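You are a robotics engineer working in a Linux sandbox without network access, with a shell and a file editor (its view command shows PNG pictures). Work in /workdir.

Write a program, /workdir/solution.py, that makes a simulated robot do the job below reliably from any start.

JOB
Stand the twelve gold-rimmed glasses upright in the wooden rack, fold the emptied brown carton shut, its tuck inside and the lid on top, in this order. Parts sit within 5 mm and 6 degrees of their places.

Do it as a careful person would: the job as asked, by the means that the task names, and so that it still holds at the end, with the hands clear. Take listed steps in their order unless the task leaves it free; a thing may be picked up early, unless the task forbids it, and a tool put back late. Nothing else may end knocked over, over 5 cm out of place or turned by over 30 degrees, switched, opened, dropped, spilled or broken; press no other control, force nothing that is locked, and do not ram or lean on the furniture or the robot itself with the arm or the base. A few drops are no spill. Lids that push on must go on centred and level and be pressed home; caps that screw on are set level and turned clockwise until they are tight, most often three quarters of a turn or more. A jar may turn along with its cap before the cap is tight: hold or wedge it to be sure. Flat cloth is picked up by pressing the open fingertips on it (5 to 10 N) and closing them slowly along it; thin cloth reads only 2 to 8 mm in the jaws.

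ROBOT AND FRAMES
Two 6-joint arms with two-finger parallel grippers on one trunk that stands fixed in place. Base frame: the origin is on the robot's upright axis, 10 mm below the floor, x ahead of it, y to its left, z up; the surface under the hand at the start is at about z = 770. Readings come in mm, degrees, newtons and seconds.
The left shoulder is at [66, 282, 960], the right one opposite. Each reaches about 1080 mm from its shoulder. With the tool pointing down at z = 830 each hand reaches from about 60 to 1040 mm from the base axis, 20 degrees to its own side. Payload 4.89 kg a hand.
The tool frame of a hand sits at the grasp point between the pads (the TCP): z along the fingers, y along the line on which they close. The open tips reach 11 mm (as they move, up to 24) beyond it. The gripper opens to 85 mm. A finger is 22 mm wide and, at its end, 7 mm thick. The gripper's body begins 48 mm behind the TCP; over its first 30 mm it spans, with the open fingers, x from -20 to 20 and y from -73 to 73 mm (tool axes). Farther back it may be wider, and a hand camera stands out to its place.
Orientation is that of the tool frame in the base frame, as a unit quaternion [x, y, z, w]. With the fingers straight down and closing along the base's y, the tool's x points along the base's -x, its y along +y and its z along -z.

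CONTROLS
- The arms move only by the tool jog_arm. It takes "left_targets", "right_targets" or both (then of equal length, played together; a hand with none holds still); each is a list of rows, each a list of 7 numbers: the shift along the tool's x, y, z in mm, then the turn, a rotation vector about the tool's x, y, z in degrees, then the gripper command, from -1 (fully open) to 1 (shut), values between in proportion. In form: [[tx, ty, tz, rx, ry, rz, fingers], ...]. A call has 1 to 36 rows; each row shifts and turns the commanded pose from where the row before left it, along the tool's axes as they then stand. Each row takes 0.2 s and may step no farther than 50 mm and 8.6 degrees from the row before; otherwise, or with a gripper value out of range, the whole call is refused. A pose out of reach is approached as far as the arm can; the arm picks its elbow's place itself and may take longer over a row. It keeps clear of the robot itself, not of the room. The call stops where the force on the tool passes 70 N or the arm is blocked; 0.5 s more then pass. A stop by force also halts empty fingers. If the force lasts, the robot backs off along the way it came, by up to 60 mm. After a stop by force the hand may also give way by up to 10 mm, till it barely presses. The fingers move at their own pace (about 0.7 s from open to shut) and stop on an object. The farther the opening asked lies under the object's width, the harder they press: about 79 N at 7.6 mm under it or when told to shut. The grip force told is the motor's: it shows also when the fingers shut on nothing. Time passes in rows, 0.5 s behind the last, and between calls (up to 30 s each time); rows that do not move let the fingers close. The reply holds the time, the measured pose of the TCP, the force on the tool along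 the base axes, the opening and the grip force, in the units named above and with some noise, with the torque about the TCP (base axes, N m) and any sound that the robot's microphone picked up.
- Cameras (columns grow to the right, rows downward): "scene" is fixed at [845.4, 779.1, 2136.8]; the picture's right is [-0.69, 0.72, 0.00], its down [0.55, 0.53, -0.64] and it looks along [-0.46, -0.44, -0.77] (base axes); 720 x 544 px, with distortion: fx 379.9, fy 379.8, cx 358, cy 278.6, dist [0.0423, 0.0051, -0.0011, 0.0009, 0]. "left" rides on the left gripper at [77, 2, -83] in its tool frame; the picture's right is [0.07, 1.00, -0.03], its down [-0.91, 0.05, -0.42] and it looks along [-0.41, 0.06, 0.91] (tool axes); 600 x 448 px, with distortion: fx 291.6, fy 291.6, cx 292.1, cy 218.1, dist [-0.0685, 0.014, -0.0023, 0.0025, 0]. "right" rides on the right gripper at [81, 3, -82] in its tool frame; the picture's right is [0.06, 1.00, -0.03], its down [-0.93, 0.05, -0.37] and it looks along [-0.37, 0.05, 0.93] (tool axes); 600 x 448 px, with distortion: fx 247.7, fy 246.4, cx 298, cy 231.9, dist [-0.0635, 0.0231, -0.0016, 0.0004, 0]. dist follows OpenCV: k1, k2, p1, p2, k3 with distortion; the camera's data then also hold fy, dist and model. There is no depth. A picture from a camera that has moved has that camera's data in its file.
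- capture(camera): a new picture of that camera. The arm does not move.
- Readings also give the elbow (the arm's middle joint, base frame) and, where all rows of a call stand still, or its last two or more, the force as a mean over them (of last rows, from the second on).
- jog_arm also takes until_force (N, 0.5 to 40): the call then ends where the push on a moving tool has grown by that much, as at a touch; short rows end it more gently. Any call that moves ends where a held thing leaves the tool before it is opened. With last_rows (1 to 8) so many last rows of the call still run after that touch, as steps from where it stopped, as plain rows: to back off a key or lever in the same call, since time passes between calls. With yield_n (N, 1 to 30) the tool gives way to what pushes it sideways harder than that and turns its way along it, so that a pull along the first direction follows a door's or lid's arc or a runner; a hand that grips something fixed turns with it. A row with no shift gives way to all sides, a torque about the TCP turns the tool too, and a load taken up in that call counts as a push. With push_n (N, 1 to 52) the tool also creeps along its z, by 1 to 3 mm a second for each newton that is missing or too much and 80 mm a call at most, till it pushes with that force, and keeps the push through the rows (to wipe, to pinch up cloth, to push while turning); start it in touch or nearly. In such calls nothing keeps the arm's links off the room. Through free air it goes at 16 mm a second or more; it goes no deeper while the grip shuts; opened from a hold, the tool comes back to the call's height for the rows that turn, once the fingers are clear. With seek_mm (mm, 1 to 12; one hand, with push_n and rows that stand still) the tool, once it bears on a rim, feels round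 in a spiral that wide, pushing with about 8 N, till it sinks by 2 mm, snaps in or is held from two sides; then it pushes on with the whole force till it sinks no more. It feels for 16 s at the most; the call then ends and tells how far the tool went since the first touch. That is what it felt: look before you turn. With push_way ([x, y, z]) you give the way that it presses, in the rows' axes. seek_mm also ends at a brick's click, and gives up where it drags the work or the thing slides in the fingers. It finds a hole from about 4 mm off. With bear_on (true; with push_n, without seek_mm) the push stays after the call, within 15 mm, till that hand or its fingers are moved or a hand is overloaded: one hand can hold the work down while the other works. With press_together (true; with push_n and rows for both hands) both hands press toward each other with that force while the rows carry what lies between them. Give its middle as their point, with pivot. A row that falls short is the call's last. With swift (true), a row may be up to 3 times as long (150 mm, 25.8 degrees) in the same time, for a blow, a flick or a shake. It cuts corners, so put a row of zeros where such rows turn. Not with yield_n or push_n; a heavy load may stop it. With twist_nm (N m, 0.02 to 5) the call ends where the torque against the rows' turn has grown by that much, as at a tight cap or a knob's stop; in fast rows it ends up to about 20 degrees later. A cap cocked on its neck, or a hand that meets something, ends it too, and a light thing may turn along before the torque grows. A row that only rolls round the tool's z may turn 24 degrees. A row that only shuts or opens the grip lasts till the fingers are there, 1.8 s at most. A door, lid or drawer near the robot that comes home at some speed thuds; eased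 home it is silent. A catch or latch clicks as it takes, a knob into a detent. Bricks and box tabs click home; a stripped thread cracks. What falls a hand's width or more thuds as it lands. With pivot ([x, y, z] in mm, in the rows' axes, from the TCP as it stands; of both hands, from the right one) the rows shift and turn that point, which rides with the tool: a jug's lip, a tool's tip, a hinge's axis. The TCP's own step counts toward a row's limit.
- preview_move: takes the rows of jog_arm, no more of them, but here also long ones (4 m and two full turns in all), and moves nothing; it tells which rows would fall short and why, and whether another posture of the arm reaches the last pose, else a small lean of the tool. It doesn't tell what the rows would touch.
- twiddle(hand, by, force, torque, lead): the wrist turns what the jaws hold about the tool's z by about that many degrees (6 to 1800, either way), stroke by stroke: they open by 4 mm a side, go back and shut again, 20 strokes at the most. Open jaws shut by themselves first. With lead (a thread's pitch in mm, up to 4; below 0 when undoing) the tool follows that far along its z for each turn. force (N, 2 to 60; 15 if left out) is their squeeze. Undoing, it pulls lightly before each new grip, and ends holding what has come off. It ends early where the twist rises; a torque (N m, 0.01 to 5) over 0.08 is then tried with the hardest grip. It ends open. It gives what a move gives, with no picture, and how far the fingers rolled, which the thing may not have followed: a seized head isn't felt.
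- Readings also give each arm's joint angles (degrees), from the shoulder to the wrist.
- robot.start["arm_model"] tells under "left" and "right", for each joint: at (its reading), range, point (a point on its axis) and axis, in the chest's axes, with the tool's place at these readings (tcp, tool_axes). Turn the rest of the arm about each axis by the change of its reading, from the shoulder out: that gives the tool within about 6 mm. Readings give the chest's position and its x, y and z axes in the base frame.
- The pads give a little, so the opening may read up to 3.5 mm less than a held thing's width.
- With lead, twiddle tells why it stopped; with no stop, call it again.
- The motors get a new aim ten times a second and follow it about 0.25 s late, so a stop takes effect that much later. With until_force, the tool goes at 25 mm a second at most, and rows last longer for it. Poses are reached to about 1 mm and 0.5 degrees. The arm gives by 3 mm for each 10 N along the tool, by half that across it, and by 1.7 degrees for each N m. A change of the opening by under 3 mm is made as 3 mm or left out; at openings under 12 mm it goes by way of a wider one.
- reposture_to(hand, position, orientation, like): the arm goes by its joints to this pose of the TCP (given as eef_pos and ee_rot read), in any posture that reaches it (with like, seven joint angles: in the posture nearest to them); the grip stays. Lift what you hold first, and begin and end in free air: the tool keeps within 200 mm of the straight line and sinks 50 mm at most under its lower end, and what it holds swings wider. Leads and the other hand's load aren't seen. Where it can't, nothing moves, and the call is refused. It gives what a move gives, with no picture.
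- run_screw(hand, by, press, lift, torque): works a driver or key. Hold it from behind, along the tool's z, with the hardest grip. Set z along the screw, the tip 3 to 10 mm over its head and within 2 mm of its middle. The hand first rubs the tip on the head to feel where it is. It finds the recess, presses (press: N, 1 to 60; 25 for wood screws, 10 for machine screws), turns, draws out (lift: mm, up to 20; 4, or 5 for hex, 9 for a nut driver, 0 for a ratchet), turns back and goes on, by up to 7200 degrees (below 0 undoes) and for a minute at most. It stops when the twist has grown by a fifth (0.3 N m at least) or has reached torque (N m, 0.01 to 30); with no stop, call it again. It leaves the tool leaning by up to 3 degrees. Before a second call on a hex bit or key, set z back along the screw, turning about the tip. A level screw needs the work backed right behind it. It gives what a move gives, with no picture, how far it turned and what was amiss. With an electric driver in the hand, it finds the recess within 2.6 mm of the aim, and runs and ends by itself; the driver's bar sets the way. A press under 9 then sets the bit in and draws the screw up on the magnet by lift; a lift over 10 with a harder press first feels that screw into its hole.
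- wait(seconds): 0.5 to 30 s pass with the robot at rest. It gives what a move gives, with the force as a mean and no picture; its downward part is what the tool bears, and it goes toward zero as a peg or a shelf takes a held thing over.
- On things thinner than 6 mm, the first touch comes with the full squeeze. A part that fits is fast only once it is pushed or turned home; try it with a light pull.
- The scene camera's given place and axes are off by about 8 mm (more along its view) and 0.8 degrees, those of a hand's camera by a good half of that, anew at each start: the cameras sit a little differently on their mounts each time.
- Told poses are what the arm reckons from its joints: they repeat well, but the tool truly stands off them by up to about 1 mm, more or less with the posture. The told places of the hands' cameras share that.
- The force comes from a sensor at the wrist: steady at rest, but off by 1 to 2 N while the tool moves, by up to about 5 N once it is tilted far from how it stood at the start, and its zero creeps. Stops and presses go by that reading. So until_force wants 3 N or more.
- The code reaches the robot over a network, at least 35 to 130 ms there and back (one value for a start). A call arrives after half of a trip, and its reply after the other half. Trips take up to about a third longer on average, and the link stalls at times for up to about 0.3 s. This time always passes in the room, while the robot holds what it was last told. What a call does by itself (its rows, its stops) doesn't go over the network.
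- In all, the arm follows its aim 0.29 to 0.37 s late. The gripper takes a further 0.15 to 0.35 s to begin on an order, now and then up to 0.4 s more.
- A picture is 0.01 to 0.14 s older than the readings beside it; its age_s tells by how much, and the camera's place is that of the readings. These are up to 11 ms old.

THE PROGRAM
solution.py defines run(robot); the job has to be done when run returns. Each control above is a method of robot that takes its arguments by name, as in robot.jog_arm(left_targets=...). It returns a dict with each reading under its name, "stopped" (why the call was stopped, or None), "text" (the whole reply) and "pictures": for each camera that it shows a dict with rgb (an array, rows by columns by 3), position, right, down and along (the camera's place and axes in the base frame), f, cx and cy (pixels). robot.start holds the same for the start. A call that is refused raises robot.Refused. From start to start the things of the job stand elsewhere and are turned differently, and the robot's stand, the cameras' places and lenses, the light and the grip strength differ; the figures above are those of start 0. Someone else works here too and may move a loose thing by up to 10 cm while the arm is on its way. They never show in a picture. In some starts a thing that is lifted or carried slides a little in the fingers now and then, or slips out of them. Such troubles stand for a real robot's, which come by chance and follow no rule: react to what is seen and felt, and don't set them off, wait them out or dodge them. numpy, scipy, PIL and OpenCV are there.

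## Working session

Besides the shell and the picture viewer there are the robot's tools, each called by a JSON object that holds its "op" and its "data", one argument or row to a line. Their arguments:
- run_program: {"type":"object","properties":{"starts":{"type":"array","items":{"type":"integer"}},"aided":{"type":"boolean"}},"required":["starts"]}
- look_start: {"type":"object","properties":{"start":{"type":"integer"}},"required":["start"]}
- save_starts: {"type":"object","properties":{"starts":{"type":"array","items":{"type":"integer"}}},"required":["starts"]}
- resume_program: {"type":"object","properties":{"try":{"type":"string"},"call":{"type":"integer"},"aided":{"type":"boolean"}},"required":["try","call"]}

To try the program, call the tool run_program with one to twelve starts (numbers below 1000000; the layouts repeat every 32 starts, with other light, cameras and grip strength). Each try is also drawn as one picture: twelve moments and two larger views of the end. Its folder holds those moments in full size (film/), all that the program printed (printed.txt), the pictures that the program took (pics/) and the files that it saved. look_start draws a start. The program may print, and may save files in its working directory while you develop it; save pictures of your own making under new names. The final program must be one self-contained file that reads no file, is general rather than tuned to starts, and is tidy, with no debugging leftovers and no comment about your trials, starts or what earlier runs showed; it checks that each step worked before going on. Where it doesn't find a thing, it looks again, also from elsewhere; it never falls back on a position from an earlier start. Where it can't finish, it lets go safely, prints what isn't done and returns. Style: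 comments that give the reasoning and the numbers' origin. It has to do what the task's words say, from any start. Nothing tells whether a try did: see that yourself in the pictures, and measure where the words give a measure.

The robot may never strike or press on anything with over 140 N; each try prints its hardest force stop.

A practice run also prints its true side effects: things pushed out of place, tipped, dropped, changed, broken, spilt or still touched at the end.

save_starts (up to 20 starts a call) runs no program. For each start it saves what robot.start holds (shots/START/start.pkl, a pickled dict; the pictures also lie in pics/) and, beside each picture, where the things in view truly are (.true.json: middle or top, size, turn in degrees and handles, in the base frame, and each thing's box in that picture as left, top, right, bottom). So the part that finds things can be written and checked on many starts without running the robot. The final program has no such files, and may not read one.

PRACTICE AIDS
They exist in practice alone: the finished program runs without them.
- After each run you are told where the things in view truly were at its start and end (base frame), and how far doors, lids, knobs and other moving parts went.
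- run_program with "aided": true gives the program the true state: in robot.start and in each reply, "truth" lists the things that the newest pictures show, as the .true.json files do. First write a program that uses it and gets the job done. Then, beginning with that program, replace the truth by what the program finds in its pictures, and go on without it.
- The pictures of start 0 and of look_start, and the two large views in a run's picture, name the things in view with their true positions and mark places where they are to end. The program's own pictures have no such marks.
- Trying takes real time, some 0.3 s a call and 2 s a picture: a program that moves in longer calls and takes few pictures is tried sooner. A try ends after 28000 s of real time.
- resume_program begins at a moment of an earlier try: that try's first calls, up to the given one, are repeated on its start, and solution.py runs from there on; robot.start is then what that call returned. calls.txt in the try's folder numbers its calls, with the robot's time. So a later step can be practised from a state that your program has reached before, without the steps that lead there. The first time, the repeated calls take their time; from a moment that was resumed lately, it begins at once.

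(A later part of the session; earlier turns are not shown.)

```bash
cd /workdir && cat hd.py && echo ------------- && cat e32.py && echo ------------- && cat e39.py
```

```text
yaw=-2.0; C=np.array([686.3,164,769.])
def P(u,v,z): return C+rz(yaw)@[u,v,z]
def e(a): return np.array([-np.cos(np.radians(a)),np.sin(np.radians(a))])
def Q(w,v=0): return P(w[0],v,w[1])
RR=rz(yaw)@join([30,-30,0]); RL=rz(yaw-90)@DOWN; B0=np.array([81.5,2]); F0=np.array([-81.5,2]); L,Rt='left','right'
H=np.array([[a*x,c*y,z] for x,y,z in((11,6.5,24),(7.5,13.5,18)) for a in(-1,1) for c in(-1,1)])
def on(R,w,n,v):
    V=H@R.T; return Q(w,v)-V[np.argmin(V@rz(yaw)@[n[0],0,n[1]])],R
def lid(a,l): return on(RL,B0+68*e(90+a)+97*e(l+a),e(l+a+90),40)
-------------
yaw=-1.4; C=np.array([796.5,147,769.])
def run(robot):
    global C
    b=Bot(robot)
    R0=rz(yaw)@join([30,-30,0]); RR=rz(yaw)@join([30,-30,0]); RL=rz(yaw-90)@DOWN
    b.go(Rt,[([560,-100,980],rz(-80)@DOWN),([380,-100,950],R0,1)])
    def pinch(a,t,f=0): return Q(F0+66*e(a)+53*e(a+f)+31*e(a+f+t+90),85),rz(yaw)@ry(a+f+t)@rz(-90)@DOWN
    p,R=pinch(0,0)
    b.go(L,[(p+60*Z,R,G(40))]); sync(b,L)
    b.go(L,[(p,R),(p,R,1)],step=15)
    C+=[-170,30,0]
    b.go(L,[pinch(3,0)],step=12); b.still(L,3)
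    b.go(L,[pinch(x,0,0*x) for x in np.linspace(4,72,18)]); hinge(b,(L,),True)
    def sup(a,r,R): return on(R,F0+r*e(a),e(a-90),-45)
    p=sup(55,79,R0)[0]
    b.go(Rt,[(p+[-60,0,50],R0),(p+[-50,0,0],R0)]); sync(b,Rt)
    b.go(Rt,[sup(70,79,R0)],step=8); hinge(b,(Rt,),True)
    p,R=b.cmd[L]; b.go(L,[(p,R,G(14)),(p-60*R[:,2],R),(p-60*R[:,2]+80*Z,R),(P(-20,51.3,200),RL),(P(53,51.3,65+24+30),RL,1)]); sync(b,L); t=hinge(b,(L,Rt))['']; C[0]=t['centre'][0]+.5
    b.go(L,[(P(53,51.3,65+24+2),RL)]); b.still(L,5,push_n=8,bear_on=True)
    b.go(Rt,[on(RR,F0+79*e(x),[-1,0],-45) for x in np.linspace(66,87,6)]); hinge(b,(L,Rt),True); print('MID')
    b.go(L,[(b.cmd[L][0]+80*Z,RL),(P(-82,77,121+24+10),RL,G(18))]); sync(b,L); T=hinge(b,(L,),True); t=np.array(T['slotted tuck']['pivot'])+[6,64,24]
    for z in (-8,-16,-26): b.go(L,[(t+z*Z,RL)],step=3); hinge(b,(L,),True)
    b.still(L,1,G(12)); hinge(b,(L,),True); b.still(L,1,G(22))
    b.go(L,[(t+50*Z,RL),(P(53,51.3,160),RL,1)]); t=hinge(b,(L,Rt),True)['']; C[0]=t['centre'][0]+.5
    b.go(L,[(P(53,51.3,65+24+2),RL)]); b.still(L,5,push_n=8,bear_on=True); b.go(Rt,[on(RR,F0+79*e(x),[-1,0],-45) for x in np.linspace(75,89,6)],step=5)
    b.go(Rt,[on(RR,F0+79*e(x),[-1,0],-45) for x in np.linspace(89,110,8)]); hinge(b,(L,Rt))
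    b.go(Rt,[on(RR,[-50,76],[0,1],-45),on(RR,[-50,70],[0,1],-45),on(RR,[-67,69.5],[0,1],-45)],step=4); b.still(Rt,6,push_n=25,push_way=[float(x) for x in RR.T@-Z],bear_on=True); hinge(b,(L,Rt))
    b.go(L,[(b.cmd[L][0]+130*Z+[30,0,0],RL)]); sync(b,L)
    def lid(a,l): return on(RL,B0+68*e(90+a)+97*e(l+a),e(l+a+90),40)
    p=lid(49,75)[0]
    b.go(L,[(np.r_[p[:2],769+225],RL),(p,RL)])
    b.go(L,[lid(49,l) for l in np.linspace(75,0,14)]+[lid(a,0) for a in np.linspace(49,2,16)])
    b.still(L,6,push_n=25,bear_on=True); hinge(b,(L,Rt),True)
    p=b.cmd[Rt][0]; b.go(Rt,[(p+30*Z,RR),(p+[-100,-50,60],RR)],step=10); robot.wait(seconds=3)
    sync(b,L); p=b.cmd[L][0]; b.go(L,[(p+25*Z,RL)],step=2);  b.go(L,[(p+120*Z,RL)],step=8); robot.wait(seconds=3); hinge(b,(L,Rt),True)
-------------
yaw=2.5; C=np.array([690,153,769.])
def run(robot):
    global C,yaw
    b=Bot(robot); b.g={L:1,Rt:1}; z0=769; K=np.array([694,-105,769.]); R=rz(16)@DOWN
    def rack():
        b.cap(Rt); t=[t for t in b.truth if 'rack' in t['name']][0]; print('RACK',t['centre'],t['yaw'],t['tilt']); return t
    def move(g,S,R,top):
        b.go(Rt,[(np.r_[b.cmd[Rt][0][:2],top],b.cmd[Rt][1]),(np.r_[g[:2],top],R,G(3))]); sync(b,Rt); b.cap(Rt); b.go(Rt,[(g+27*Z,R)]); b.go(Rt,[(g-6*Z,R)],step=5,until_force=4); b.still(Rt,1,G(17.8))
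        b.go(Rt,[(np.r_[g[:2],top],R),(np.r_[S[:2],top],R),(S+15*Z,R)],step=20); b.go(Rt,[(S-16*Z,R)],step=3,until_force=4); b.still(Rt,1,1)
    b.go(Rt,[([464,-50,1000],DOWN)])
    for s in (1,-1): move(K+rz(16)@[0,s*31.25,8+63.3],K+rz(16)@[-160,-60+s*40,63.3],R,z0+150)
    b.go(Rt,[(b.cmd[Rt][0]+70*Z,R),(K+125*Z,R,G(44))]); sync(b,Rt); rack()
    b.go(Rt,[(K+Z*(18+tip(44)+5),R)],step=10,until_force=5); b.go(Rt,[(K+Z*(0+tip(44)),R)],step=2,until_force=4)
    p=b.pose(Rt)[0]+Z*2; print('tip at',p[2]-2-tip(44)-z0); b.go(Rt,[(p,R),(p,R,1)]); b.still(Rt,2); rack()
    b.go(Rt,[(p+12*Z,R)],step=3); b.still(Rt,3); rack()
    b.go(Rt,[(p+95*Z,R)],step=8); b.still(Rt,3); rack()
    R2=rz(yaw+90)@DOWN; h=p[2]-z0
    q,Q=b.pose(L); w=q+Q@[11,0,24]-Z*3
    b.go(L,[(w-rx(-x)@Q@[11,0,24],rx(-x)@Q) for x in np.linspace(0,25,9)])
    b.go(Rt,[(p+95*Z+rz(16)@[-80,0,0],R)],step=10); b.go(Rt,[(P(0,-170,h+95),R2),(P(0,-50,h+95),R2)],step=10,turn=4); rack()
    b.go(Rt,[(P(0,-50,h+55),R2)],step=2,until_force=14); b.still(Rt,3); rack(); hinge(b,(L,),True)
    b.still(Rt,1,G(44)); sync(b,Rt); b.go(Rt,[(b.cmd[Rt][0]+100*Z,R2)],step=12); t=rack(); hinge(b,(L,),True)
    sync(b,L); q,Q=b.cmd[L]; b.go(L,[(q+20*Z+[0,10,0],Q)],step=4); b.go(L,[(q+[0,80,40],Q),b.campose(L,P(-150,260,190),P(0,80,40),Z)]); hinge(b,(L,),True)
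    K2=np.array(t['centre'])-9*Z
    for s in (1,-1): move(K+rz(16)@[-160,-60+s*40,63.3],K2+rz(t['yaw']+90)@[0,s*31.25,8+63.3],DOWN,z0+222)
    b.go(Rt,[(b.cmd[Rt][0]+100*Z,R2),([480,-100,950],rz(180+30)@DOWN if 0 else lean(40,35))]); hinge(b,(L,Rt,'scene'),True); b.moved()
```

```bash
cd /workdir && ls runs | tail -20 && ls runs/058_start0 runs/058_start0/film && cat mc.py l2.sh lg.sh up.py off.py kin.py && cat runs/058_start0/log.txt | cut -c1-220 | tail -40
```

```text
045_start0
046_start0
047_start9
048_start0
049_start0
050_start0
051_start0
052_start0
053_start0
054_start0
055_start0
056_start0
057_start0
058_start0
059_start12
059_start16
059_start21
059_start5
059_start6
059_start7
runs/058_start0:
calls.txt
cap001_right.pkl
cap002_right.pkl
cap003_right.pkl
cap004_right.pkl
cap005_right.pkl
cap006_right.pkl
cap007_right.pkl
cap008_right.pkl
cap009_left.pkl
cap010_right.pkl
cap011_left.pkl
cap012_left.pkl
cap013_right.pkl
cap014_right.pkl
cap015_left.pkl
cap016_right.pkl
cap017_scene.pkl
film
film.png
log.txt
pics
printed.txt
solution.py

runs/058_start0/film:
00_690s.png
01_690s.png
02_729s.png
03_729s.png
04_772s.png
05_772s.png
06_813s.png
07_813s.png
08_851s.png
09_851s.png
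10_851s.png
11_851s.png
import sys,pickle,glob,cv2,numpy as np
# usage: mc.py out scale cols rundir n n n ...
out,s,cols,d=sys.argv[1],float(sys.argv[2]),int(sys.argv[3]),sys.argv[4]
ims=[]
for n in sys.argv[5:]:
    if not n.isdigit(): d=n; continue
    f=glob.glob(f'runs/{d}/cap{int(n):03d}_*.pkl')[0]; im=pickle.load(open(f,'rb'))['pic']['rgb'][:,:,::-1].copy()
    im=cv2.resize(im,None,fx=s,fy=s,interpolation=cv2.INTER_CUBIC if s>=1 else cv2.INTER_AREA); cv2.putText(im,f[5:-4],(3,12),0,0.4,(0,255,255),1); ims.append(im)
H=max(i.shape[0] for i in ims);W=max(i.shape[1] for i in ims); rows=(len(ims)+cols-1)//cols
M=np.zeros((H*rows,W*cols,3),np.uint8)
for k,i in enumerate(ims): M[k//cols*H:k//cols*H+i.shape[0],k%cols*W:k%cols*W+i.shape[1]]=i
cv2.imwrite('/workdir/v/'+out+'.png',M)
D=$(ls -d runs/*|tail -1); cat $D/log.txt | sed 's/\.0\b//g; s/  */ /g; s/ e \[[^]]*\] \[[^]]*\]//' | cut -c1-${1:-400}; echo $D; tail -1 $D/calls.txt
D=$1; grep -v "^go\|^still\|^CAP\|^\[" $D/log.txt | cut -c1-250 | tr '\n' ';' | sed 's/FLIP/\nFLIP/g; s/UP/\nUP/g; s/  */ /g; s/glass off//g; s/\(\.[0-9]\)[0-9]*/\1/g; s/tilt //g'; echo; grep "stopped" $D/log.txt | grep -v "as much as" | cut -c1-200
import cv2,sys,numpy as np
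# usage: up.py out scale cols files...   (file may have :x0,y0,x1,y1)
out,s,cols=sys.argv[1],float(sys.argv[2]),int(sys.argv[3])
ims=[]
for f in sys.argv[4:]:
    c=None
    if ':' in f: f,c=f.split(':')
    im=cv2.imread(f)
    if c:
        x0,y0,x1,y1=map(int,c.split(',')); im=im[y0:y1,x0:x1]
    im=cv2.resize(im,None,fx=s,fy=s,interpolation=cv2.INTER_CUBIC if s>=1 else cv2.INTER_AREA)
    cv2.putText(im,'/'.join(f.split('/')[-3::2])[:-4],(3,12),0,0.4,(0,255,255),1)
    ims.append(im)
H=max(i.shape[0] for i in ims);W=max(i.shape[1] for i in ims)
rows=(len(ims)+cols-1)//cols
M=np.zeros((H*rows,W*cols,3),np.uint8)
for k,i in enumerate(ims): M[k//cols*H:k//cols*H+i.shape[0],k%cols*W:k%cols*W+i.shape[1]]=i
cv2.imwrite('/workdir/v/'+out+'.png',M)
import builtins,os
src=open('/workdir/lib.py').read().replace("LOG=open('log.txt','w')","import sys;LOG=sys.stdout")
exec(src); exec(open('/workdir/kin.py').read())
def shot(s):
    st=pickle.load(open(f'/workdir/shots/{s}/start.pkl','rb'));th={}
    for c in ['scene','left','right']:
        for t in json.load(open(f'/workdir/shots/{s}/pics/000_{c}.true.json'))['things']: th[t['name'],tuple(t['centre'])]=t
    return st,list(th.values())
def links(K,q):
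    x,R,P,A=K.fk(q); E=P[2]+A[2]*((P[1]-P[2])@A[2])
    return dict(upper=(P[1],E),elbow=(E,P[2]),fore=(P[2],P[3]),w1=(P[3],P[4]),w2=(P[4],P[5]),w3=(P[5],x-R[:,2]*60),cam=(x+R@[77,0,-83],x+R@[77,0,-100]))
def segd(a,b):
    t=np.linspace(0,1,25)[:,None]; A=a[0]+t*(a[1]-a[0]); B=b[0]+t*(b[1]-b[0]); return np.linalg.norm(A[:,None]-B,axis=2).min()
def solve(K,st,h,p,R):
    q=np.array(st[h+'_joint angles'])[[0,1,3,4,5,6]]; p0=np.array(st[h+'_eef_pos']); a=split(Rot.from_quat(st[h+'_ee_rot']).as_matrix()); e=split(R)
    for t in np.linspace(0,1,8)[1:]: q,ok=K.ik(p0+t*(np.array(p)-p0),join(a+t*(e-a)),q)
    return q,ok
class Kin:
    def __init__(s,start,h):
        m=start['arm_model'][h]; k=[0,1,3,4,5,6]
        s.at=np.radians(m['at'])[k]; s.rng=np.array(m['range'])[k]; s.pt=np.array(m['point'])[k]+start['chest position']; s.ax=np.array([unit(m['axis'][i]) for i in k])
        s.tcp=np.array(m['tcp'])+start['chest position']; s.R=Rot.from_matrix(np.array(m['tool_axes']).T).as_matrix()
    def fk(s,q):
        R=np.eye(3);t=np.zeros(3);P=[];A=[]
        Rs=Rot.from_rotvec(s.ax*(np.radians(q)-s.at)[:,None]).as_matrix()
        for i in range(6):
            P.append(R@s.pt[i]+t);A.append(R@s.ax[i])
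            t=t+R@(s.pt[i]-Rs[i]@s.pt[i]);R=R@Rs[i]
        return R@s.tcp+t,R@s.R,np.array(P),np.array(A)
    def ik(s,p,R,q):
        q=np.array(q,float)
        for it in range(60):
            x,Q,P,A=s.fk(q)
            e=np.r_[(p-x)/300,Rot.from_matrix(R@Q.T).as_rotvec()]
            if np.linalg.norm(e)<1e-3: return q,True
            J=np.vstack([np.cross(A,x-P).T/300,A.T])
            dq=np.degrees(np.linalg.solve(J.T@J+1e-3*np.eye(6),J.T@e))
            q+=dq*min(1,15/np.abs(dq).max()); q[2]=max(q[2],2)
        return q,False
still r t 778.0 [693.  104.  872.2] e [0.82 0.95 0.  ] [0.2 0.1 0.3] F [0.54, -1.5, -5.22] gap 23.6 78.5  
RACK [693.0, 104.0, 849.0] 3.0 0
   # 9 [691.0, 169.0, 802.0] -88.0 0 | lid -0.0 [772.0, 172.0, 839.0] [710.0, 169.0, 839.0] | slotted tuck 0.3 [662.0, 167.0, 837.0] [662.0, 167.0, 827.0]
still r t 780.0 [693.  104.  872.4] e [0.82 0.95 0.2 ] [0.2 0.1 0.3] F [0.17, -1.32, -1.58] gap 44.1 0.1  
go r t 782.6 [692.8 102.8 971. ] e [-0.2 -1.2 -1.4] [ 0.2  0.1 -0.2] F [-0.5, -1.3, -1.2] gap 44.1 0.0  
RACK [693.0, 104.0, 849.0] 3.0 0
   # 11 [691.0, 169.0, 802.0] -88.0 0 | lid -0.0 [772.0, 172.0, 839.0] [710.0, 169.0, 839.0] | slotted tuck 0.3 [662.0, 167.0, 837.0] [662.0, 167.0, 827.0]
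go l t 785.8 [673.1 238.5 884.3] e [-0.5 -1.  -1.5] [ 0.1  0.1 -0.1] F [1.1, 0.8, -0.8] gap 0.0 63.1  
go l t 792.6 [585.5 360.2 871. ] e [ 0.13 -0.69 -1.14] [-0.2  0.4  0. ] F [1.7, 1.2, -1.1] gap 0.0 62.4  
   # 12 [691.0, 169.0, 802.0] -88.0 0 | lid -0.0 [772.0, 172.0, 839.0] [710.0, 169.0, 839.0]
go r t 796.1 [ 544.9 -168.7  989.1] e [-0.81 -0.37 -1.9 ] [ 0.3 -0.1 -0.2] F [0.6, -0.7, -0.7] gap 3.4 0.1  
go r t 797.6 [ 544.7 -169.1  859.5] e [-1.01 -0.77  0.2 ] [-0.3  0.1 -0.1] F [0.1, -1.0, 0.1] gap 3.4 0.0  
go r t 799.8 [ 545.3 -169.2  826.5] e [-0.41 -0.87  0.2 ] [-0.3  0.  -0.1] F [0.5, -1.3, 0.5] gap 3.4 0.2  
still r t 805.6 [ 545.4 -169.1  827. ] e [-0.31 -0.77  0.7 ] [-0.2 -0.1 -0.1] F [0.54, -1.03, 2.12] gap 10.3 0.0  
go r t 812.9 [660.  100.9 925.8] e [-1.79 -1.46 -0.5 ] [-0.3  0.  -0.1] F [0.0, -1.0, -0.4] gap 14.1 0.0  
go r t 815.3 [660.2 101.6 907.8] e [-1.59 -0.76  0.  ] [-0.2  0.  -0.1] F [0.6, -1.2, -0.4] gap 16.0 0.0 stopped in row 9 (right hand): the force on the tool changed by as much as was asked; the commanded pose now lies o
still r t 817.1 [659.4 100.9 908.4] e [-2.39 -1.46  0.6 ] [-0.2  0.  -0.1] F [0.52, -0.91, -0.36] gap 0.0 63.4  
go r t 820.0 [ 566.8 -246.7  992.3] e [-0.96 -1.47  1.3 ] [ 0.  -0.2 -0.1] F [0.3, -0.7, 0.1] gap 1.9 0.1  
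go r t 821.6 [ 566.4 -245.1  859.6] e [-1.36  0.13  0.3 ] [-0.2  0.3  0.5] F [0.2, -1.1, 0.3] gap 1.9 0.0  
go r t 823.8 [ 566.8 -245.5  826.4] e [-0.96 -0.27  0.1 ] [-0.2  0.2  0.5] F [0.3, -1.1, 0.4] gap 1.9 0.1  
still r t 829.6 [ 567.2 -245.1  827.6] e [-0.56  0.13  1.3 ] [-0.1  0.   0.3] F [1.39, -0.85, 2.36] gap 11.8 0.1  
go r t 837.0 [722.  105.8 924.5] e [-2.21  0.16 -1.8 ] [-0.2  0.2  0.5] F [0.0, -1.6, -0.2] gap 14.1 0.1  
go r t 839.4 [722.  105.6 907.7] e [-2.21 -0.04  0.  ] [-0.2  0.2  0.5] F [0.6, -1.7, 0.8] gap 14.4 0.0 stopped in row 9 (right hand): the force on the tool changed by as much as was asked; the commanded pose now lies on
still r t 841.0 [721.9 105.6 907.8] e [-2.31 -0.04  0.1 ] [-0.2  0.2  0.5] F [0.34, -1.34, 0.41] gap 0.0 62.0  
go r t 851.0 [ 478.9 -101.3  951.4] e [-1.1 -1.3  1.4] [0.2 0.1 0.2] F [-0.2, -2.2, 0.0] gap 0.0 62.4  
   # 17 [690.0, 167.0, 802.0] -87.0 0
     s rack [692.0, 103.0, 849.0] 0 3.0
      glass [661.0, 99.0, 880.0] 0 -95.0
      glass [786.0, 106.0, 880.0] 0 141.0
      glass [727.0, 44.0, 880.0] 0 -17.0
      glass [789.0, 45.0, 880.0] 0 147.0
      glass [722.0, 105.0, 881.0] 3 61.0
      glass [664.0, 39.0, 880.0] 0 -18.0
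      glass [783.0, 169.0, 880.0] 0 140.0
      glass [597.0, 159.0, 880.0] 0 -18.0
      glass [604.0, 38.0, 880.0] 0 -18.0
      glass [720.0, 167.0, 880.0] 0 142.0
      glass [600.0, 97.0, 880.0] 0 -18.0
      glass [658.0, 164.0, 880.0] 0 145.0
     carton [690.0, 167.0, 802.0] 0 -87.0
```

View /workdir/start0/pics/000_scene.png

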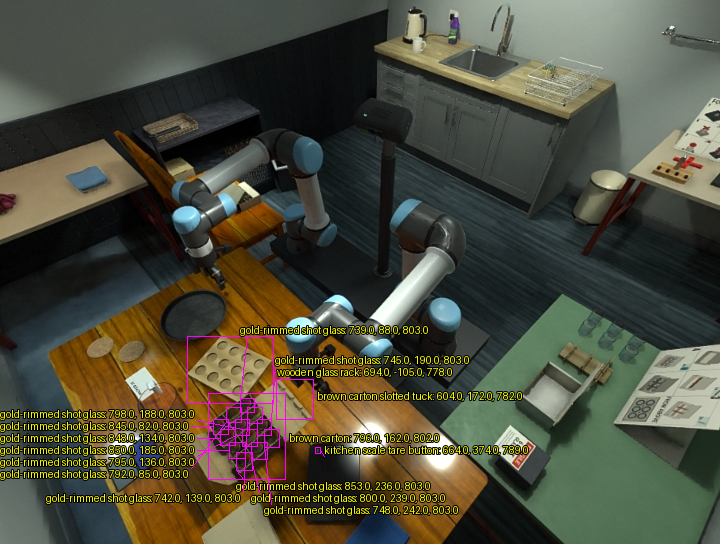

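View /workdir/runs/058_start0/film.png

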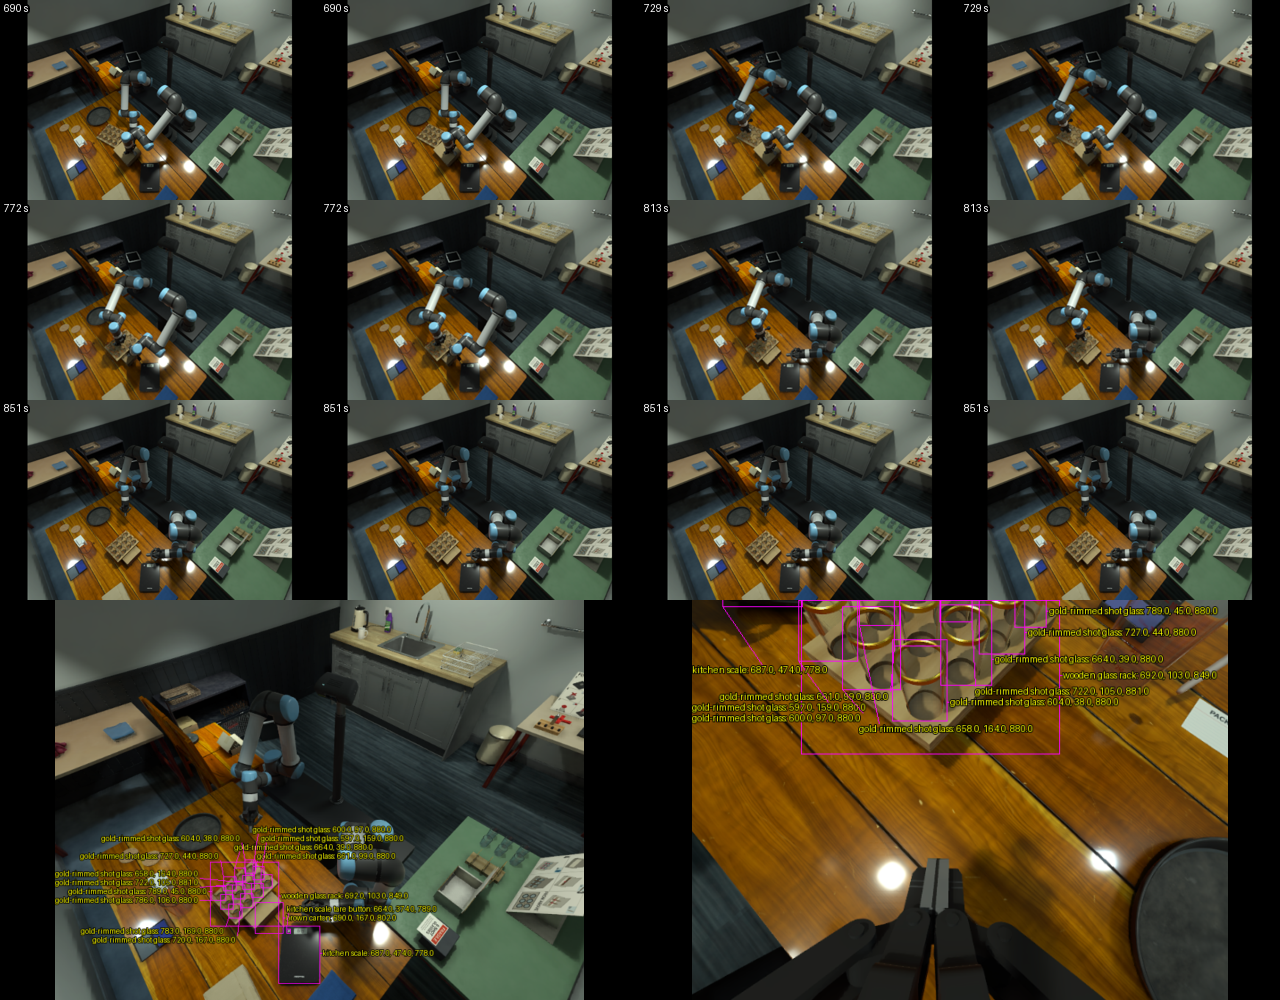

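```bash
cd /workdir && python3 mc.py a 1 2 059_start5 2 3 5 6 && ls runs/059_start5 | head -5 && cat runs/058_start0/printed.txt | head
```

```text
cal.pkl
calls.txt
cap001_right.pkl
cap002_left.pkl
cap003_left.pkl
```

View /workdir/v/a.png

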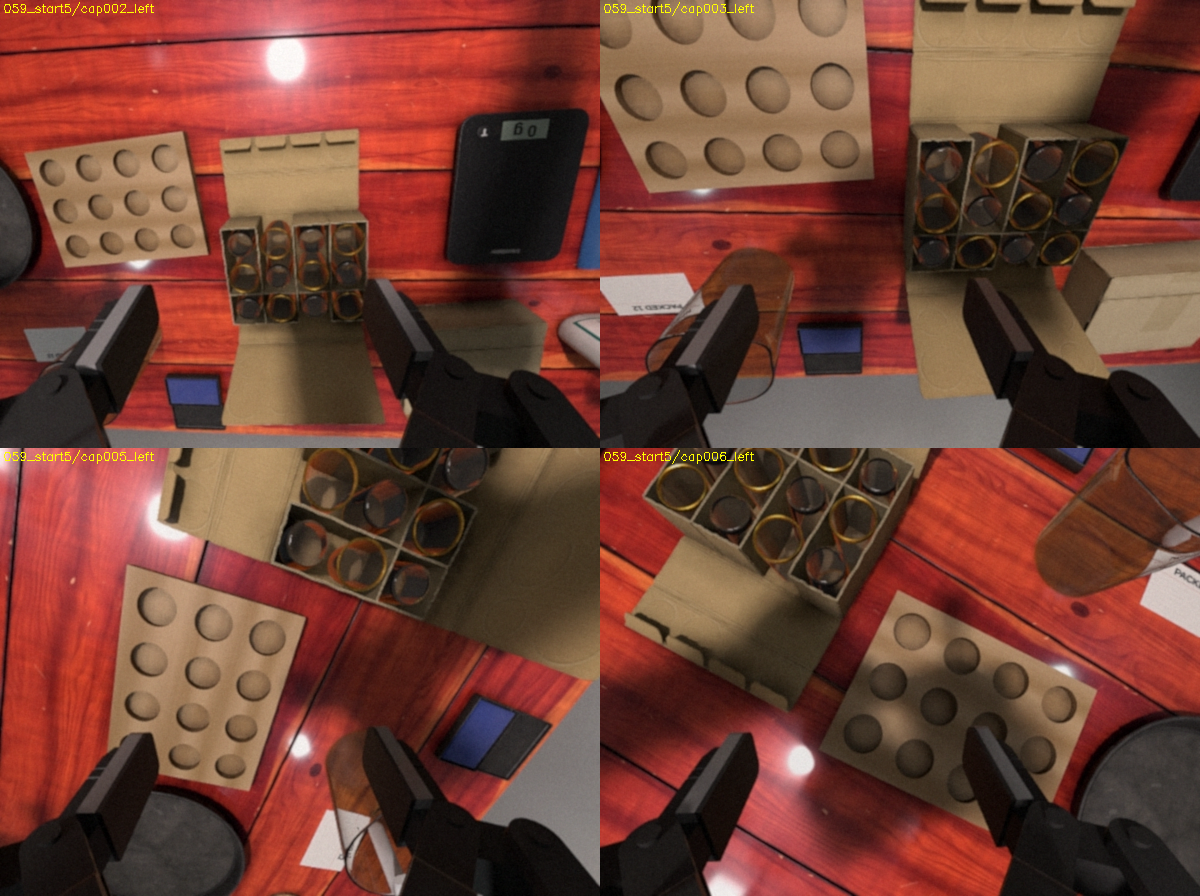

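```bash
cd /workdir && for d in $(ls -d runs/0[2-5]* | grep -v 059); do e=""; for f in e*.py; do if [ "$(tail -n 3 $f | md5sum)" = "$(tail -n 3 $d/solution.py | md5sum)" ]; then e="$e $f"; fi; done; echo "$d [$e] $(grep -c heard $d/log.txt) :: $(grep '#' $d/log.txt | tail -1 | sed 's/\.0\b//g; s/  */ /g' | cut -c1-150)"; done
```

```text
runs/020_start0 [] 0 ::  # 17 [797, 147, 802] -91 0 | front wall 90 [716, 149, 771] [683, 150, 771] | slotted tuck 5.4 [598, 152, 783] [602, 152, 793]
runs/021_start0 [] 0 ::  # 17 [883, 146, 802] -91 0 | front wall 90 [802, 148, 771] [769, 148, 771] | slotted tuck 10.7 [683, 150, 775] [686, 150, 785]
runs/022_start0 [] 0 ::  # 22 [795, 147, 802] -91 0 | back wall 46.3 [877, 145, 771] [901, 144, 795] | lid 66.5 [926, 144, 818] [950, 143, 876]
runs/023_start0 [ e13.py] 0 :: 
runs/024_start0 [ e13.py] 2 ::  # 21 [694, 166, 802] -91 0 | slotted tuck 0.3 | top flap 0.6
runs/025_start0 [ e14.py] 0 ::  # 2 [694, 166, 802] -91 0 | front wall 90 [613, 167, 771] [580, 167, 771] | top flap 54.5 [547, 167, 771] [526, 168, 787]
runs/026_start0 [ e14.py] 3 ::  # 11 [686, 164, 802] -92 0 | slotted tuck 0.3 | top flap -0
runs/027_start0 [] 0 ::  # 4 [687, 164, 802] -92 0 | slotted tuck 0.3 [659, 165, 837] [659, 165, 827] | top flap -0 [606, 167, 837] [632, 166, 837]
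runs/028_start0 [] 0 ::  # 6 [686, 164, 802] -92 0 | slotted tuck 0.3 [658, 165, 837] [658, 165, 827] | top flap -0 [605, 167, 837] [631, 166, 837]
runs/029_start0 [] 0 :: 
runs/030_start0 [ e15.py] 1 ::  # 7 [683, 167, 802] -90 0 | slotted tuck 0.3 [655, 167, 837] [655, 167, 827] | top flap -0 [602, 167, 837] [628, 167, 837]
runs/031_start0 [ e16.py] 0 ::  # 8 [687, 168, 802] -88 0 | lid 0 [802, 172, 831] [748, 170, 861] | slotted tuck 0.4 [498, 160, 803] [504, 160, 811]
runs/032_start9 [ e17.py] 3 ::  # 18 [674, 155, 792] -89 0 | back wall 38.5 | lid 8.1
runs/033_start9 [ e18.py] 4 ::  # 15 [674, 155, 792] -89 0 | back wall 46.6 | lid 15.7
runs/034_start9 [ e19.py] 4 ::  # 6 [756, 187, 792] -88 0 | slotted tuck 40.6
runs/035_start0 [ e20.py] 0 ::  # 2 [688, 168, 802] -88 0 | slotted tuck 0.3 [516, 161, 827] [524, 161, 832] | top flap 39 [542, 162, 781] [529, 161, 804]
runs/036_start0 [ e21.py] 0 ::  # 6 [688, 168, 802] -87 0 | lid 0 [802, 174, 831] [748, 171, 861] | slotted tuck 0.4 [498, 158, 803] [504, 158, 811]
runs/037_start13 [ e22.py] 3 :: ## 0 (-0, -0) (29.9, 0)
runs/037_start26 [ e22.py] 2 :: ## 0 (-0, -0) (5.6, -0)
runs/037_start31 [ e22.py] 2 :: ## 0 (-0, -0) (4.5, -0)
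runs/038_start0 [ e23.py] 0 ::  # 4 [688, 168, 802] -88 0 | lid 0 [802, 173, 831] [748, 171, 861] | slotted tuck 0.4 [498, 160, 803] [504, 160, 811]
runs/039_start13 [ e24.py] 0 ::  # 5 [707, 236, 800] -73 0 | back wall 40.4 | lid 58.3
runs/040_start13 [ e25.py] 0 ::  # 9 [706, 232, 800] -72 0 | back wall 90 | lid 90.4
runs/041_start13 [ e26.py] 0 ::  # 4 [706, 232, 800] -72 0 | back wall 90
runs/042_start0 [ e27.py] 0 :: 
runs/043_start0 [ e28.py] 0 ::  # 7 [570, 167, 802] -88 0 | lid -0 | top flap -0
runs/044_start0 [ e29.py] 0 ::  # 6 [562, 166, 802] -86 0 | slotted tuck 0.4 | top flap 5.4
runs/045_start0 [ e29.py] 0 ::  # 6 [539, 221, 802] 0 0 | lid -0 | top flap -0
runs/046_start0 [ e30.py] 0 ::  # 9 [664, 267, 802] 16 0 | lid 3.7 | top flap 8.1
runs/047_start9 [ e31.py] 2 ::  # 6 [676, 155, 792] -88 0 | back wall 79.9 | lid 106.1
runs/048_start0 [ e32.py] 2 ::  # 16 [638, 178, 802] -90 0 | slotted tuck 7.2 [448, 177, 802] [455, 177, 810] | top flap 53.8 [491, 177, 771] [470, 177, 787]
runs/049_start0 [ e33.py] 0 ::  # 15 [748, 194, 802] -78 0 | front wall 90 [668, 177, 771] [636, 170, 771] | slotted tuck 30.9 [552, 153, 773] [558, 154, 782]
runs/050_start0 [] 0 ::  # 3 [733, 192, 802] -81 0 | front wall 90 [653, 178, 771] [620, 173, 771] | top flap 88.1 [588, 168, 771] [562, 164, 772]
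runs/051_start0 [ e34.py] 1 ::  # 5 [689, 168, 802] -88 0 | back wall -0 [771, 171, 771] [771, 171, 806] | lid -0 [771, 171, 840] [708, 169, 840]
runs/052_start0 [ e32.py] 2 ::  # 16 [642, 177, 802] -91 0 | slotted tuck -9.9 [452, 179, 802] [457, 179, 811] | top flap 54.6 [495, 178, 771] [474, 179, 787]
runs/053_start0 [ e32.py] 0 ::  # 9 [673, 181, 802] -92 0 | front wall 90 [591, 183, 771] [559, 184, 771] | top flap 87.2 [526, 185, 771] [499, 185, 773]
runs/054_start0 [ e32.py] 5 ::  # 21 [650, 166, 802] -96 0 | lid 15.4 [779, 153, 819] [749, 156, 874] | slotted tuck 72 [461, 184, 803] [471, 183, 800]
runs/055_start0 [ e36.py] 0 ::  # 2 [490, 229, 802] -88 0 | lid -0 [572, 233, 840] [509, 230, 840] | top flap -0 [409, 226, 837] [435, 227, 837]
runs/056_start0 [ e37.py] 2 ::  # 7 [468, 465, 802] -99 0 | back wall 22.4 [548, 452, 771] [561, 450, 803] | lid 0 [574, 448, 834] [517, 457, 858]
runs/057_start0 [ e38.py] 0 ::  # 19 [686, 169, 802] -88 0
runs/058_start0 [ e39.py] 0 ::  # 17 [690, 167, 802] -87 0
```

```bash
cd /workdir && for d in 024_start0 026_start0 030_start0 032_start9 033_start9 034_start9 037_start26 047_start9 051_start0 054_start0; do echo == $d; grep -E "heard|#" $d/log.txt | sed 's/\.0\b//g; s/  */ /g; s/ e \[[^]]*\] \[[^]]*\]//; s/\[[-0-9., ]*\] \[[-0-9., ]*\]//g; s/slotted //; s/gap.*heard/heard/' | cut -c1-130 | tail -14; done
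```

```text
== 024_start0
== 026_start0
== 030_start0
== 032_start9
== 033_start9
== 034_start9
== 037_start26
== 047_start9
== 051_start0
== 054_start0grep: 024_start0/log.txt: No such file or directory
grep: 026_start0/log.txt: No such file or directory
grep: 030_start0/log.txt: No such file or directory
grep: 032_start9/log.txt: No such file or directory
grep: 033_start9/log.txt: No such file or directory
grep: 034_start9/log.txt: No such file or directory
grep: 037_start26/log.txt: No such file or directory
grep: 047_start9/log.txt: No such file or directory
grep: 051_start0/log.txt: No such file or directory
grep: 054_start0/log.txt: No such file or directory
```

```bash
cd /workdir/runs && for d in 024_start0 026_start0 030_start0 032_start9 033_start9 037_start26 047_start9 051_start0; do echo == $d; grep -E "heard|#" $d/log.txt | sed 's/\.0\b//g; s/  */ /g; s/ e \[[^]]*\] \[[^]]*\]//; s/\[[-0-9., ]*\] \[[-0-9., ]*\]//g; s/slotted //; s/gap.*heard/heard/' | cut -c1-130 | tail -9; done
```

```text
== 024_start0
go r t 561 [590.8 130.1 864.4] F [-0.8, -3, -0.2] heard': 'thud'}
 # 9 [694, 166, 802] -91 0 | tuck 0.3 | top flap 85.1
 # 11 [694, 166, 802] -91 0 | tuck 0.3 | top flap 47
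 # 13 [694, 166, 802] -91 0 | tuck 0.3 | top flap 27.2
 # 15 [695, 166, 802] -91 0 | tuck 0.3 | top flap 20.7
go r t 575.5 [633.5 125.9 860.6] F [0.7, -2.8, 7.4] heard': 'thud'}
 # 17 [694, 166, 802] -91 0 | tuck 0.3  | top flap -0 
 # 19 [694, 166, 802] -91 0 | tuck 0.3 | top flap -0
 # 21 [694, 166, 802] -91 0 | tuck 0.3 | top flap 0.6
== 026_start0
 # 4 [686, 164, 802] -92 0 | tuck 0.3 | top flap -0
 # 5 [686, 164, 802] -92 0 | lid 2.1 | top flap -0
go l t 598.7 [715.8 215.8 891.7] F [0.4, 0.3, -0.2] heard': 'thud'}
 # 6 [686, 164, 802] -92 0 | tuck 0.3 | top flap -0
 # 7 [686, 164, 802] -92 0 | lid -0 | top flap -0
still l t 605.9 [689.8 216.9 863.1] F [-0.95, 0.68, 6.6] heard': 'thud'}
 # 9 [686, 164, 802] -92 0 | lid -0  | top flap -0 
 # 10 [686, 164, 802] -92 0 | lid -0 | top flap -0
 # 11 [686, 164, 802] -92 0 | tuck 0.3 | top flap -0
== 030_start0
 # 1 [687, 165, 802] -92 0 | tuck 0.3  | top flap -0 
 # 2 [687, 165, 802] -92 0 | back wall -0  | top flap -0 
 # 3 [687, 165, 802] -92 0 | tuck 0.3  | top flap -0 
still l t 646.6 [773.8 169.9 848.6] F [14.59, 3.27, -0.31] heard': 'thud'}
 # 4 [681, 166, 802] -90 0 | back wall -0  | top flap -0 
 # 5 [685, 167, 802] -91 0 | tuck 0.3  | top flap -0 
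 # 6 [680, 167, 802] -90 0 | back wall -0  | top flap -0 
 # 7 [683, 167, 802] -90 0 | tuck 0.3  | top flap -0 
== 032_start9
go l t 68.6 [694.3 166. 881.6] F [0.2, -0.1, 0.4] heard': 'thud'}
 # 12 [674, 155, 792] -89 0 | back wall 20.4 | lid -0
 # 13 [674, 155, 792] -89 0 | back wall 20.4 | lid 0
 # 14 [674, 155, 792] -89 0 | back wall 10.2 | lid -0
 # 15 [674, 155, 792] -89 0 | back wall 38.3 | lid 8
go l t 89.6 [666. 165.5 853.6] F [0.2, -0.2, 0.4] heard': 'thud, thud'}
 # 16 [674, 155, 792] -89 0 | back wall -0 | lid -0
 # 17 [674, 155, 792] -89 0 | back wall 38.4 | lid 8.3
 # 18 [674, 155, 792] -89 0 | back wall 38.5 | lid 8.1
== 033_start9
 # 7 [674, 155, 792] -89 0 | back wall -0 | lid -0
 # 8 [674, 155, 792] -89 0 | back wall 1.2 | lid -0
 # 9 [674, 155, 792] -89 0 | back wall 4.4 | lid -0
 # 10 [674, 155, 792] -89 0 | back wall 9.4 | lid -0
 # 11 [674, 155, 792] -89 0 | back wall 14 | lid -0
 # 12 [674, 155, 792] -89 0 | back wall 19 | lid -0
 # 13 [674, 155, 792] -89 0 | back wall 28.8 | lid 0.5
 # 14 [674, 155, 792] -89 0 | back wall 38.2 | lid 7.7
 # 15 [674, 155, 792] -89 0 | back wall 46.6 | lid 15.7
== 037_start26
go l t 120.8 [781.5 320.4 911.9] F [0.4, -0.3, 0.5] heard': 'thud'}
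## 0 (40.3, 0.1) (40.3, 0.1)
## 25 (25, -0) (25, -0)
## 20 (20.1, -0) (36.1, -0)
## 15 (14.9, -0) (34.9, -0)
## 10 (9.3, -0) (32, -0)
## 25 (25.2, -0) (32, -0)
go l t 222.4 [712. 317.3 864.4] F [0.8, -0.2, 3.7] heard': 'thud'}
## 0 (-0, -0) (5.6, -0)
== 047_start9
 # 1 [674, 155, 792] -88 0 | back wall 79 | lid 1.1
go l t 16.2 [790.4 158.1 884.2] F [2, -0.3, 8.2] heard': 'thud'}
 # 2 [674, 155, 792] -88 0 | back wall 75.6 | lid -0
 # 3 [674, 155, 792] -89 0 | back wall 71.3 | lid -0
 # 4 [674, 154, 792] -89 0 | back wall 62.2 | lid -0
 # 5 [676, 154, 792] -89 0 | back wall 50.8 | lid -0
go l t 33.7 [722.6 156.1 947.8] F [1.1, -0.2, -0.4] heard': 'thud'}
 # 6 [676, 155, 792] -88 0 | back wall 79.9 | lid 106.1
== 051_start0
 # 2 [688, 168, 802] -88 0 | lid 0  | tuck 0.4 
go l t 701.2 [736.3 206.9 863.6] F [0.4, 0.7, 0.7] heard': 'thud', 'stops so far': '1, the hardest at 70 N', 'stopped in row 4 (le
 # 3 [689, 168, 802] -88 0 | back wall -0  | lid -0 
 # 4 [689, 168, 802] -88 0 | back wall -0  | lid -0 
 # 5 [689, 168, 802] -88 0 | back wall -0  | lid -0 
```

```bash
cd /workdir && for f in e20 e21 e22 e23 e29 e30; do echo "=== $f"; cat $f.py | cut -c1-260; done; grep "##" runs/037_start{13,26,31}/log.txt | cut -c6-80
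```

```text
=== e20
def run(robot):
    b=Bot(robot); b.g={L:1,Rt:1}
    b.still(L,5,push_n=8); sync(b,L); p,R=b.cmd[L]
    b.go(L,[(p+[0,0,140],R)],step=150,swift=True); print('swift'); hinge(b,(L,Rt),True)
=== e21
yaw=2.; C=np.array([687.5,168,769.])
def run(robot):
    b=Bot(robot); b.g={L:1,Rt:1}
    b.still(L,8,push_n=48,bear_on=True)
    W=lambda d:[float(x) for x in RR.T@rz(yaw)@unit(d)]
    b.go(Rt,[on(RR,[-100,90],[0,1],-85)]); sync(b,Rt)
    b.go(Rt,[on(RR,[-78,74],[0,1],-85)],step=10); b.still(Rt,8,push_n=8,push_way=W([0,0,-1])); hinge(b,(Rt,),True)
    d=rz(yaw)@[0,170,0]
    p=b.cmd[Rt][0]; b.go(Rt,[(p+d,RR),(p,RR)],step=10,push_n=8,push_way=W([0,0,-1])); hinge(b,(Rt,),True)
    b.go(Rt,[(p+[-10,0,20],RR),(p+[-50,0,10],RR)],step=10); sync(b,Rt)
    def low(u):
        p=on(RR,[u,0],[-1,0],-85)[0]; p[2]=on(RR,[u,1.5],[0,1],-85)[0][2]; return p,RR
    b.go(Rt,[low(-125),low(-88)],step=10); b.still(Rt,10,push_n=8,push_way=W([1,0,0])); hinge(b,(Rt,),True)
    p=b.cmd[Rt][0]; b.go(Rt,[(p+d,RR),(p,RR)],step=10,push_n=7,push_way=W([1,0,0])); hinge(b,(Rt,),True)
    b.go(Rt,[(p+[-40,0,5],RR),(p+[-120,0,140],RR)],step=15)
    p=b.cmd[L][0]; b.go(L,[(p+25*Z,RL)],step=2);  b.go(L,[(p+120*Z,RL)],step=8); robot.wait(seconds=5); hinge(b,(L,Rt),True)
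=== e22
def run(robot):
    global yaw,C
    b=Bot(robot)
    c,yaw,pitch,(z0,z1)=carton_truth(robot.start['truth']); sc=pitch[1]/51.3; C=np.r_[c[:2],z0]
    def lid(a,l): return on(RL,sc*(B0+68*e(90+a)+97*e(l+a)),e(l+a+90),50)
    def H():
        b.cap(L); T={t['name'][13:]:t.get('now') for t in b.truth if 'brown' in t['name']}; return T.get('back wall'),T.get('lid')
    st=[40,80]
    def to(a,l):
        n=int(max(abs(a-st[0]),abs(l-st[1]))/3)+2
        b.go(L,[lid(x,y) for x,y in np.linspace(st,[a,l],n)[1:]]); st[:]=a,l
    b.go(Rt,[([420,-350,1000],rz(-90)@DOWN)])
    p=lid(40,80)[0]
    b.go(L,[(np.r_[p[:2],z0+260],RL,1),(p,RL)]); sync(b,L)
    for l in (48,43,38,33,28,45,20,10,0):
        to(40,l); robot.wait(seconds=3); h=H(); to(40,70); robot.wait(seconds=2); print('##',l,h,H())
    to(40,0)
    for a in (25,20,15,10,25,0):
        to(a,0); robot.wait(seconds=3); h=H(); to(42,0); to(42,20); robot.wait(seconds=2); print('##',a,h,H()); to(42,0)
=== e23
yaw=2.; C=np.array([688.5,168,769.])
def run(robot):
    b=Bot(robot); b.g={L:1,Rt:1}
    W=lambda d:[float(x) for x in RR.T@rz(yaw)@unit(d)]
    b.go(Rt,[on(RR,[-100,90],[0,1],-85)]); sync(b,Rt)
    for v in (-90,-60,-30,0,30,60,90):
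        b.go(Rt,[on(RR,[-76,78],[0,1],v),on(RR,[-76,70],[0,1],v)],step=10); p=b.cmd[Rt][0]
        b.still(Rt,20,push_n=40,push_way=W([0,0,-1]))
        if v in(0,90): hinge(b,(Rt,),True)
        sync(b,Rt); b.go(Rt,[(p+25*Z,RR)],step=8); sync(b,Rt)
    b.go(Rt,[(p+[-120,-150,100],RR)],step=15)
    p=b.cmd[L][0]; b.go(L,[(p+25*Z,RL)],step=2);  b.go(L,[(p+120*Z,RL)],step=8); robot.wait(seconds=5); hinge(b,(L,Rt),True)
=== e29
def run(robot):
    b=Bot(robot); b.g={L:1,Rt:1}
    b.show(L); b.show(Rt)
    b.go(Rt,[on(RR,[-67,90],[0,1],-75)]); sync(b,Rt); b.go(Rt,[on(RR,[-30,90],[0,1],-80),on(RR,[-30,68],[0,1],-80)],step=10); b.still(Rt,3)
    p,R=b.cmd[L]; R2=rz(yaw-180)@DOWN
    b.go(L,[(p+[0,0,30],R),(P(-15,40,70+11+30),rz(-179)@DOWN,-1)]); sync(b,L); R2=b.cmd[L][1]
    b.go(L,[(P(-15,40,70+11-10),R2)],step=4,until_force=5); sync(b,L); b.go(L,[(b.cmd[L][0]-5*Z,b.cmd[L][1])]); b.still(L,3); hinge(b,(L,))
    p,R=b.cmd[Rt]; b.go(Rt,[(p+[0,0,30],R),([500,-200,1000],R)])
    p,R=b.cmd[L]; p=p+[-170,0,0]
    b.go(L,[(p,R)],step=10); hinge(b,(L,),False)
    for a in (20,40,65,90):
        b.go(L,[(p,rz(a)@R)],turn=4); print(b.last['left_torque']); hinge(b,(L,),False)
=== e30
def run(robot):
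    b=Bot(robot); b.g={L:-1,Rt:1}
    p,R=b.cmd[L]; p=p-3.3*Z; b.cmd[L]=(p,R); c=np.array([539,221,0.]); n=rz(16)@[0,1,0]; t=rz(16)@[1,0,0]
    def at(c2,dy): return np.array([*c2[:2],0])+rz(dy)@(p-c),rz(dy)@R
    E=np.array([666,253,0.])
    b.go(L,[at([540,215],16),at(E-25*n,16),at(E-4*n,16)],step=10,turn=4); hinge(b,(L,))
    K=np.array([694,-106,769.]); R=lean(106,25); g=48
    def T(d,z): return K+n*(-127.5-d)+Z*z-R@[-11,0,tip(g)]
    b.go(Rt,[(T(30,110),R,G(g))]); sync(b,Rt); b.cap(Rt)
    b.go(Rt,[(T(6,26),R)]); b.go(Rt,[(T(6,8),R)],step=3,until_force=5); sync(b,Rt)
    q=b.cmd[Rt][0]-6*Z; b.go(Rt,[(q,R)]); b.cap(Rt)
    d=rz(-10)@n; d/=d@n
    for s in (20,60,125):
        b.go(Rt,[(q+d*s,R)],step=8); b.cap(Rt); print([(t['centre'],t['yaw']) for t in b.truth if 'rack' in t['name']])
    for s in (135,140,143,146,149):
        b.go(Rt,[(q+d*s,R)],step=8); b.show(L)
        if np.dot(b.last['left_force'],n)>3: break
    b.last=robot.jog_arm(**{h+'_targets':[[*(b.cmd[h][1].T@n*3),0,0,0,b.g[h]]]*4 for h in (L,Rt)}); b.show(L); b.show(Rt); hinge(b,(L,))
    for h in (Rt,L):
        sync(b,h); p,R=b.cmd[h]; b.go(h,[(p+10*Z,R)],step=3); b.go(h,[(p+120*Z,R)])
    hinge(b,(L,Rt)); robot.wait(seconds=10)
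    b.go(Rt,[([450,-200,1000],R)]); b.go(L,[([450,400,1000],DOWN)])
    b.go(Rt,[(E-150*t-110*n+[0,0,769+90],lean(30,40))]); hinge(b,(Rt,))
    b.go(Rt,[([450,-200,1000],R)]); b.go(L,[(E-140*t+130*n+[0,0,769+80],rz(-120)@ry(0)@DOWN)]); hinge(b,(L,))
037_start13/log.txt:## 48 (40.1, 48.2) (40.1, 48.2)
037_start13/log.txt:## 43 (40.1, 43.5) (40.1, 43.5)
037_start13/log.txt:## 38 (40.0, 38.7) (40.0, 60.7)
037_start13/log.txt:## 33 (40.0, 34.0) (40.0, 61.0)
037_start13/log.txt:## 28 (40.0, 29.3) (40.0, 60.7)
037_start13/log.txt:## 45 (40.0, 45.6) (40.1, 60.8)
037_start13/log.txt:## 20 (40.0, 21.3) (40.1, 53.7)
037_start13/log.txt:## 10 (40.0, 10.5) (40.0, 37.4)
037_start13/log.txt:## 0 (40.0, 0.1) (40.0, 11.3)
037_start13/log.txt:## 25 (25.1, 0.0) (25.1, 0.0)
037_start13/log.txt:## 20 (19.6, -0.0) (40.0, 7.5)
037_start13/log.txt:## 15 (14.9, -0.0) (40.6, 8.1)
037_start13/log.txt:## 10 (9.7, -0.0) (38.9, 5.8)
037_start13/log.txt:## 25 (24.9, -0.0) (38.9, 5.9)
037_start13/log.txt:## 0 (-0.0, -0.0) (29.9, 0.0)
037_start26/log.txt:## 48 (40.2, 48.1) (40.2, 48.1)
037_start26/log.txt:## 43 (40.1, 43.6) (40.1, 43.6)
037_start26/log.txt:## 38 (40.1, 38.6) (40.2, 62.6)
037_start26/log.txt:## 33 (40.1, 33.9) (40.2, 63.4)
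037_start26/log.txt:## 28 (40.2, 28.9) (40.2, 63.4)
037_start26/log.txt:## 45 (40.3, 45.2) (40.3, 63.5)
037_start26/log.txt:## 20 (40.3, 21.0) (40.4, 55.1)
037_start26/log.txt:## 10 (40.4, 10.8) (40.4, 30.4)
037_start26/log.txt:## 0 (40.3, 0.1) (40.3, 0.1)
037_start26/log.txt:## 25 (25.0, -0.0) (25.0, -0.0)
037_start26/log.txt:## 20 (20.1, -0.0) (36.1, -0.0)
037_start26/log.txt:## 15 (14.9, -0.0) (34.9, -0.0)
037_start26/log.txt:## 10 (9.3, -0.0) (32.0, -0.0)
037_start26/log.txt:## 25 (25.2, -0.0) (32.0, -0.0)
037_start26/log.txt:## 0 (-0.0, -0.0) (5.6, -0.0)
037_start31/log.txt:## 48 (40.2, 48.1) (40.2, 48.1)
037_start31/log.txt:## 43 (40.1, 43.3) (40.1, 43.3)
037_start31/log.txt:## 38 (40.1, 38.3) (40.2, 62.7)
037_start31/log.txt:## 33 (40.2, 33.8) (40.2, 63.5)
037_start31/log.txt:## 28 (40.2, 29.1) (40.3, 63.6)
037_start31/log.txt:## 45 (40.3, 45.1) (40.4, 63.7)
037_start31/log.txt:## 20 (40.4, 20.4) (40.4, 54.8)
037_start31/log.txt:## 10 (40.4, 10.6) (40.4, 30.1)
037_start31/log.txt:## 0 (40.2, -0.0) (40.2, 0.0)
037_start31/log.txt:## 25 (25.2, -0.0) (25.2, -0.0)
037_start31/log.txt:## 20 (20.2, -0.0) (36.1, -0.0)
037_start31/log.txt:## 15 (14.8, -0.0) (34.8, -0.0)
037_start31/log.txt:## 10 (9.5, -0.0) (32.0, -0.0)
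037_start31/log.txt:## 25 (24.8, -0.0) (32.0, -0.0)
037_start31/log.txt:## 0 (-0.0, -0.0) (4.5, -0.0)
```

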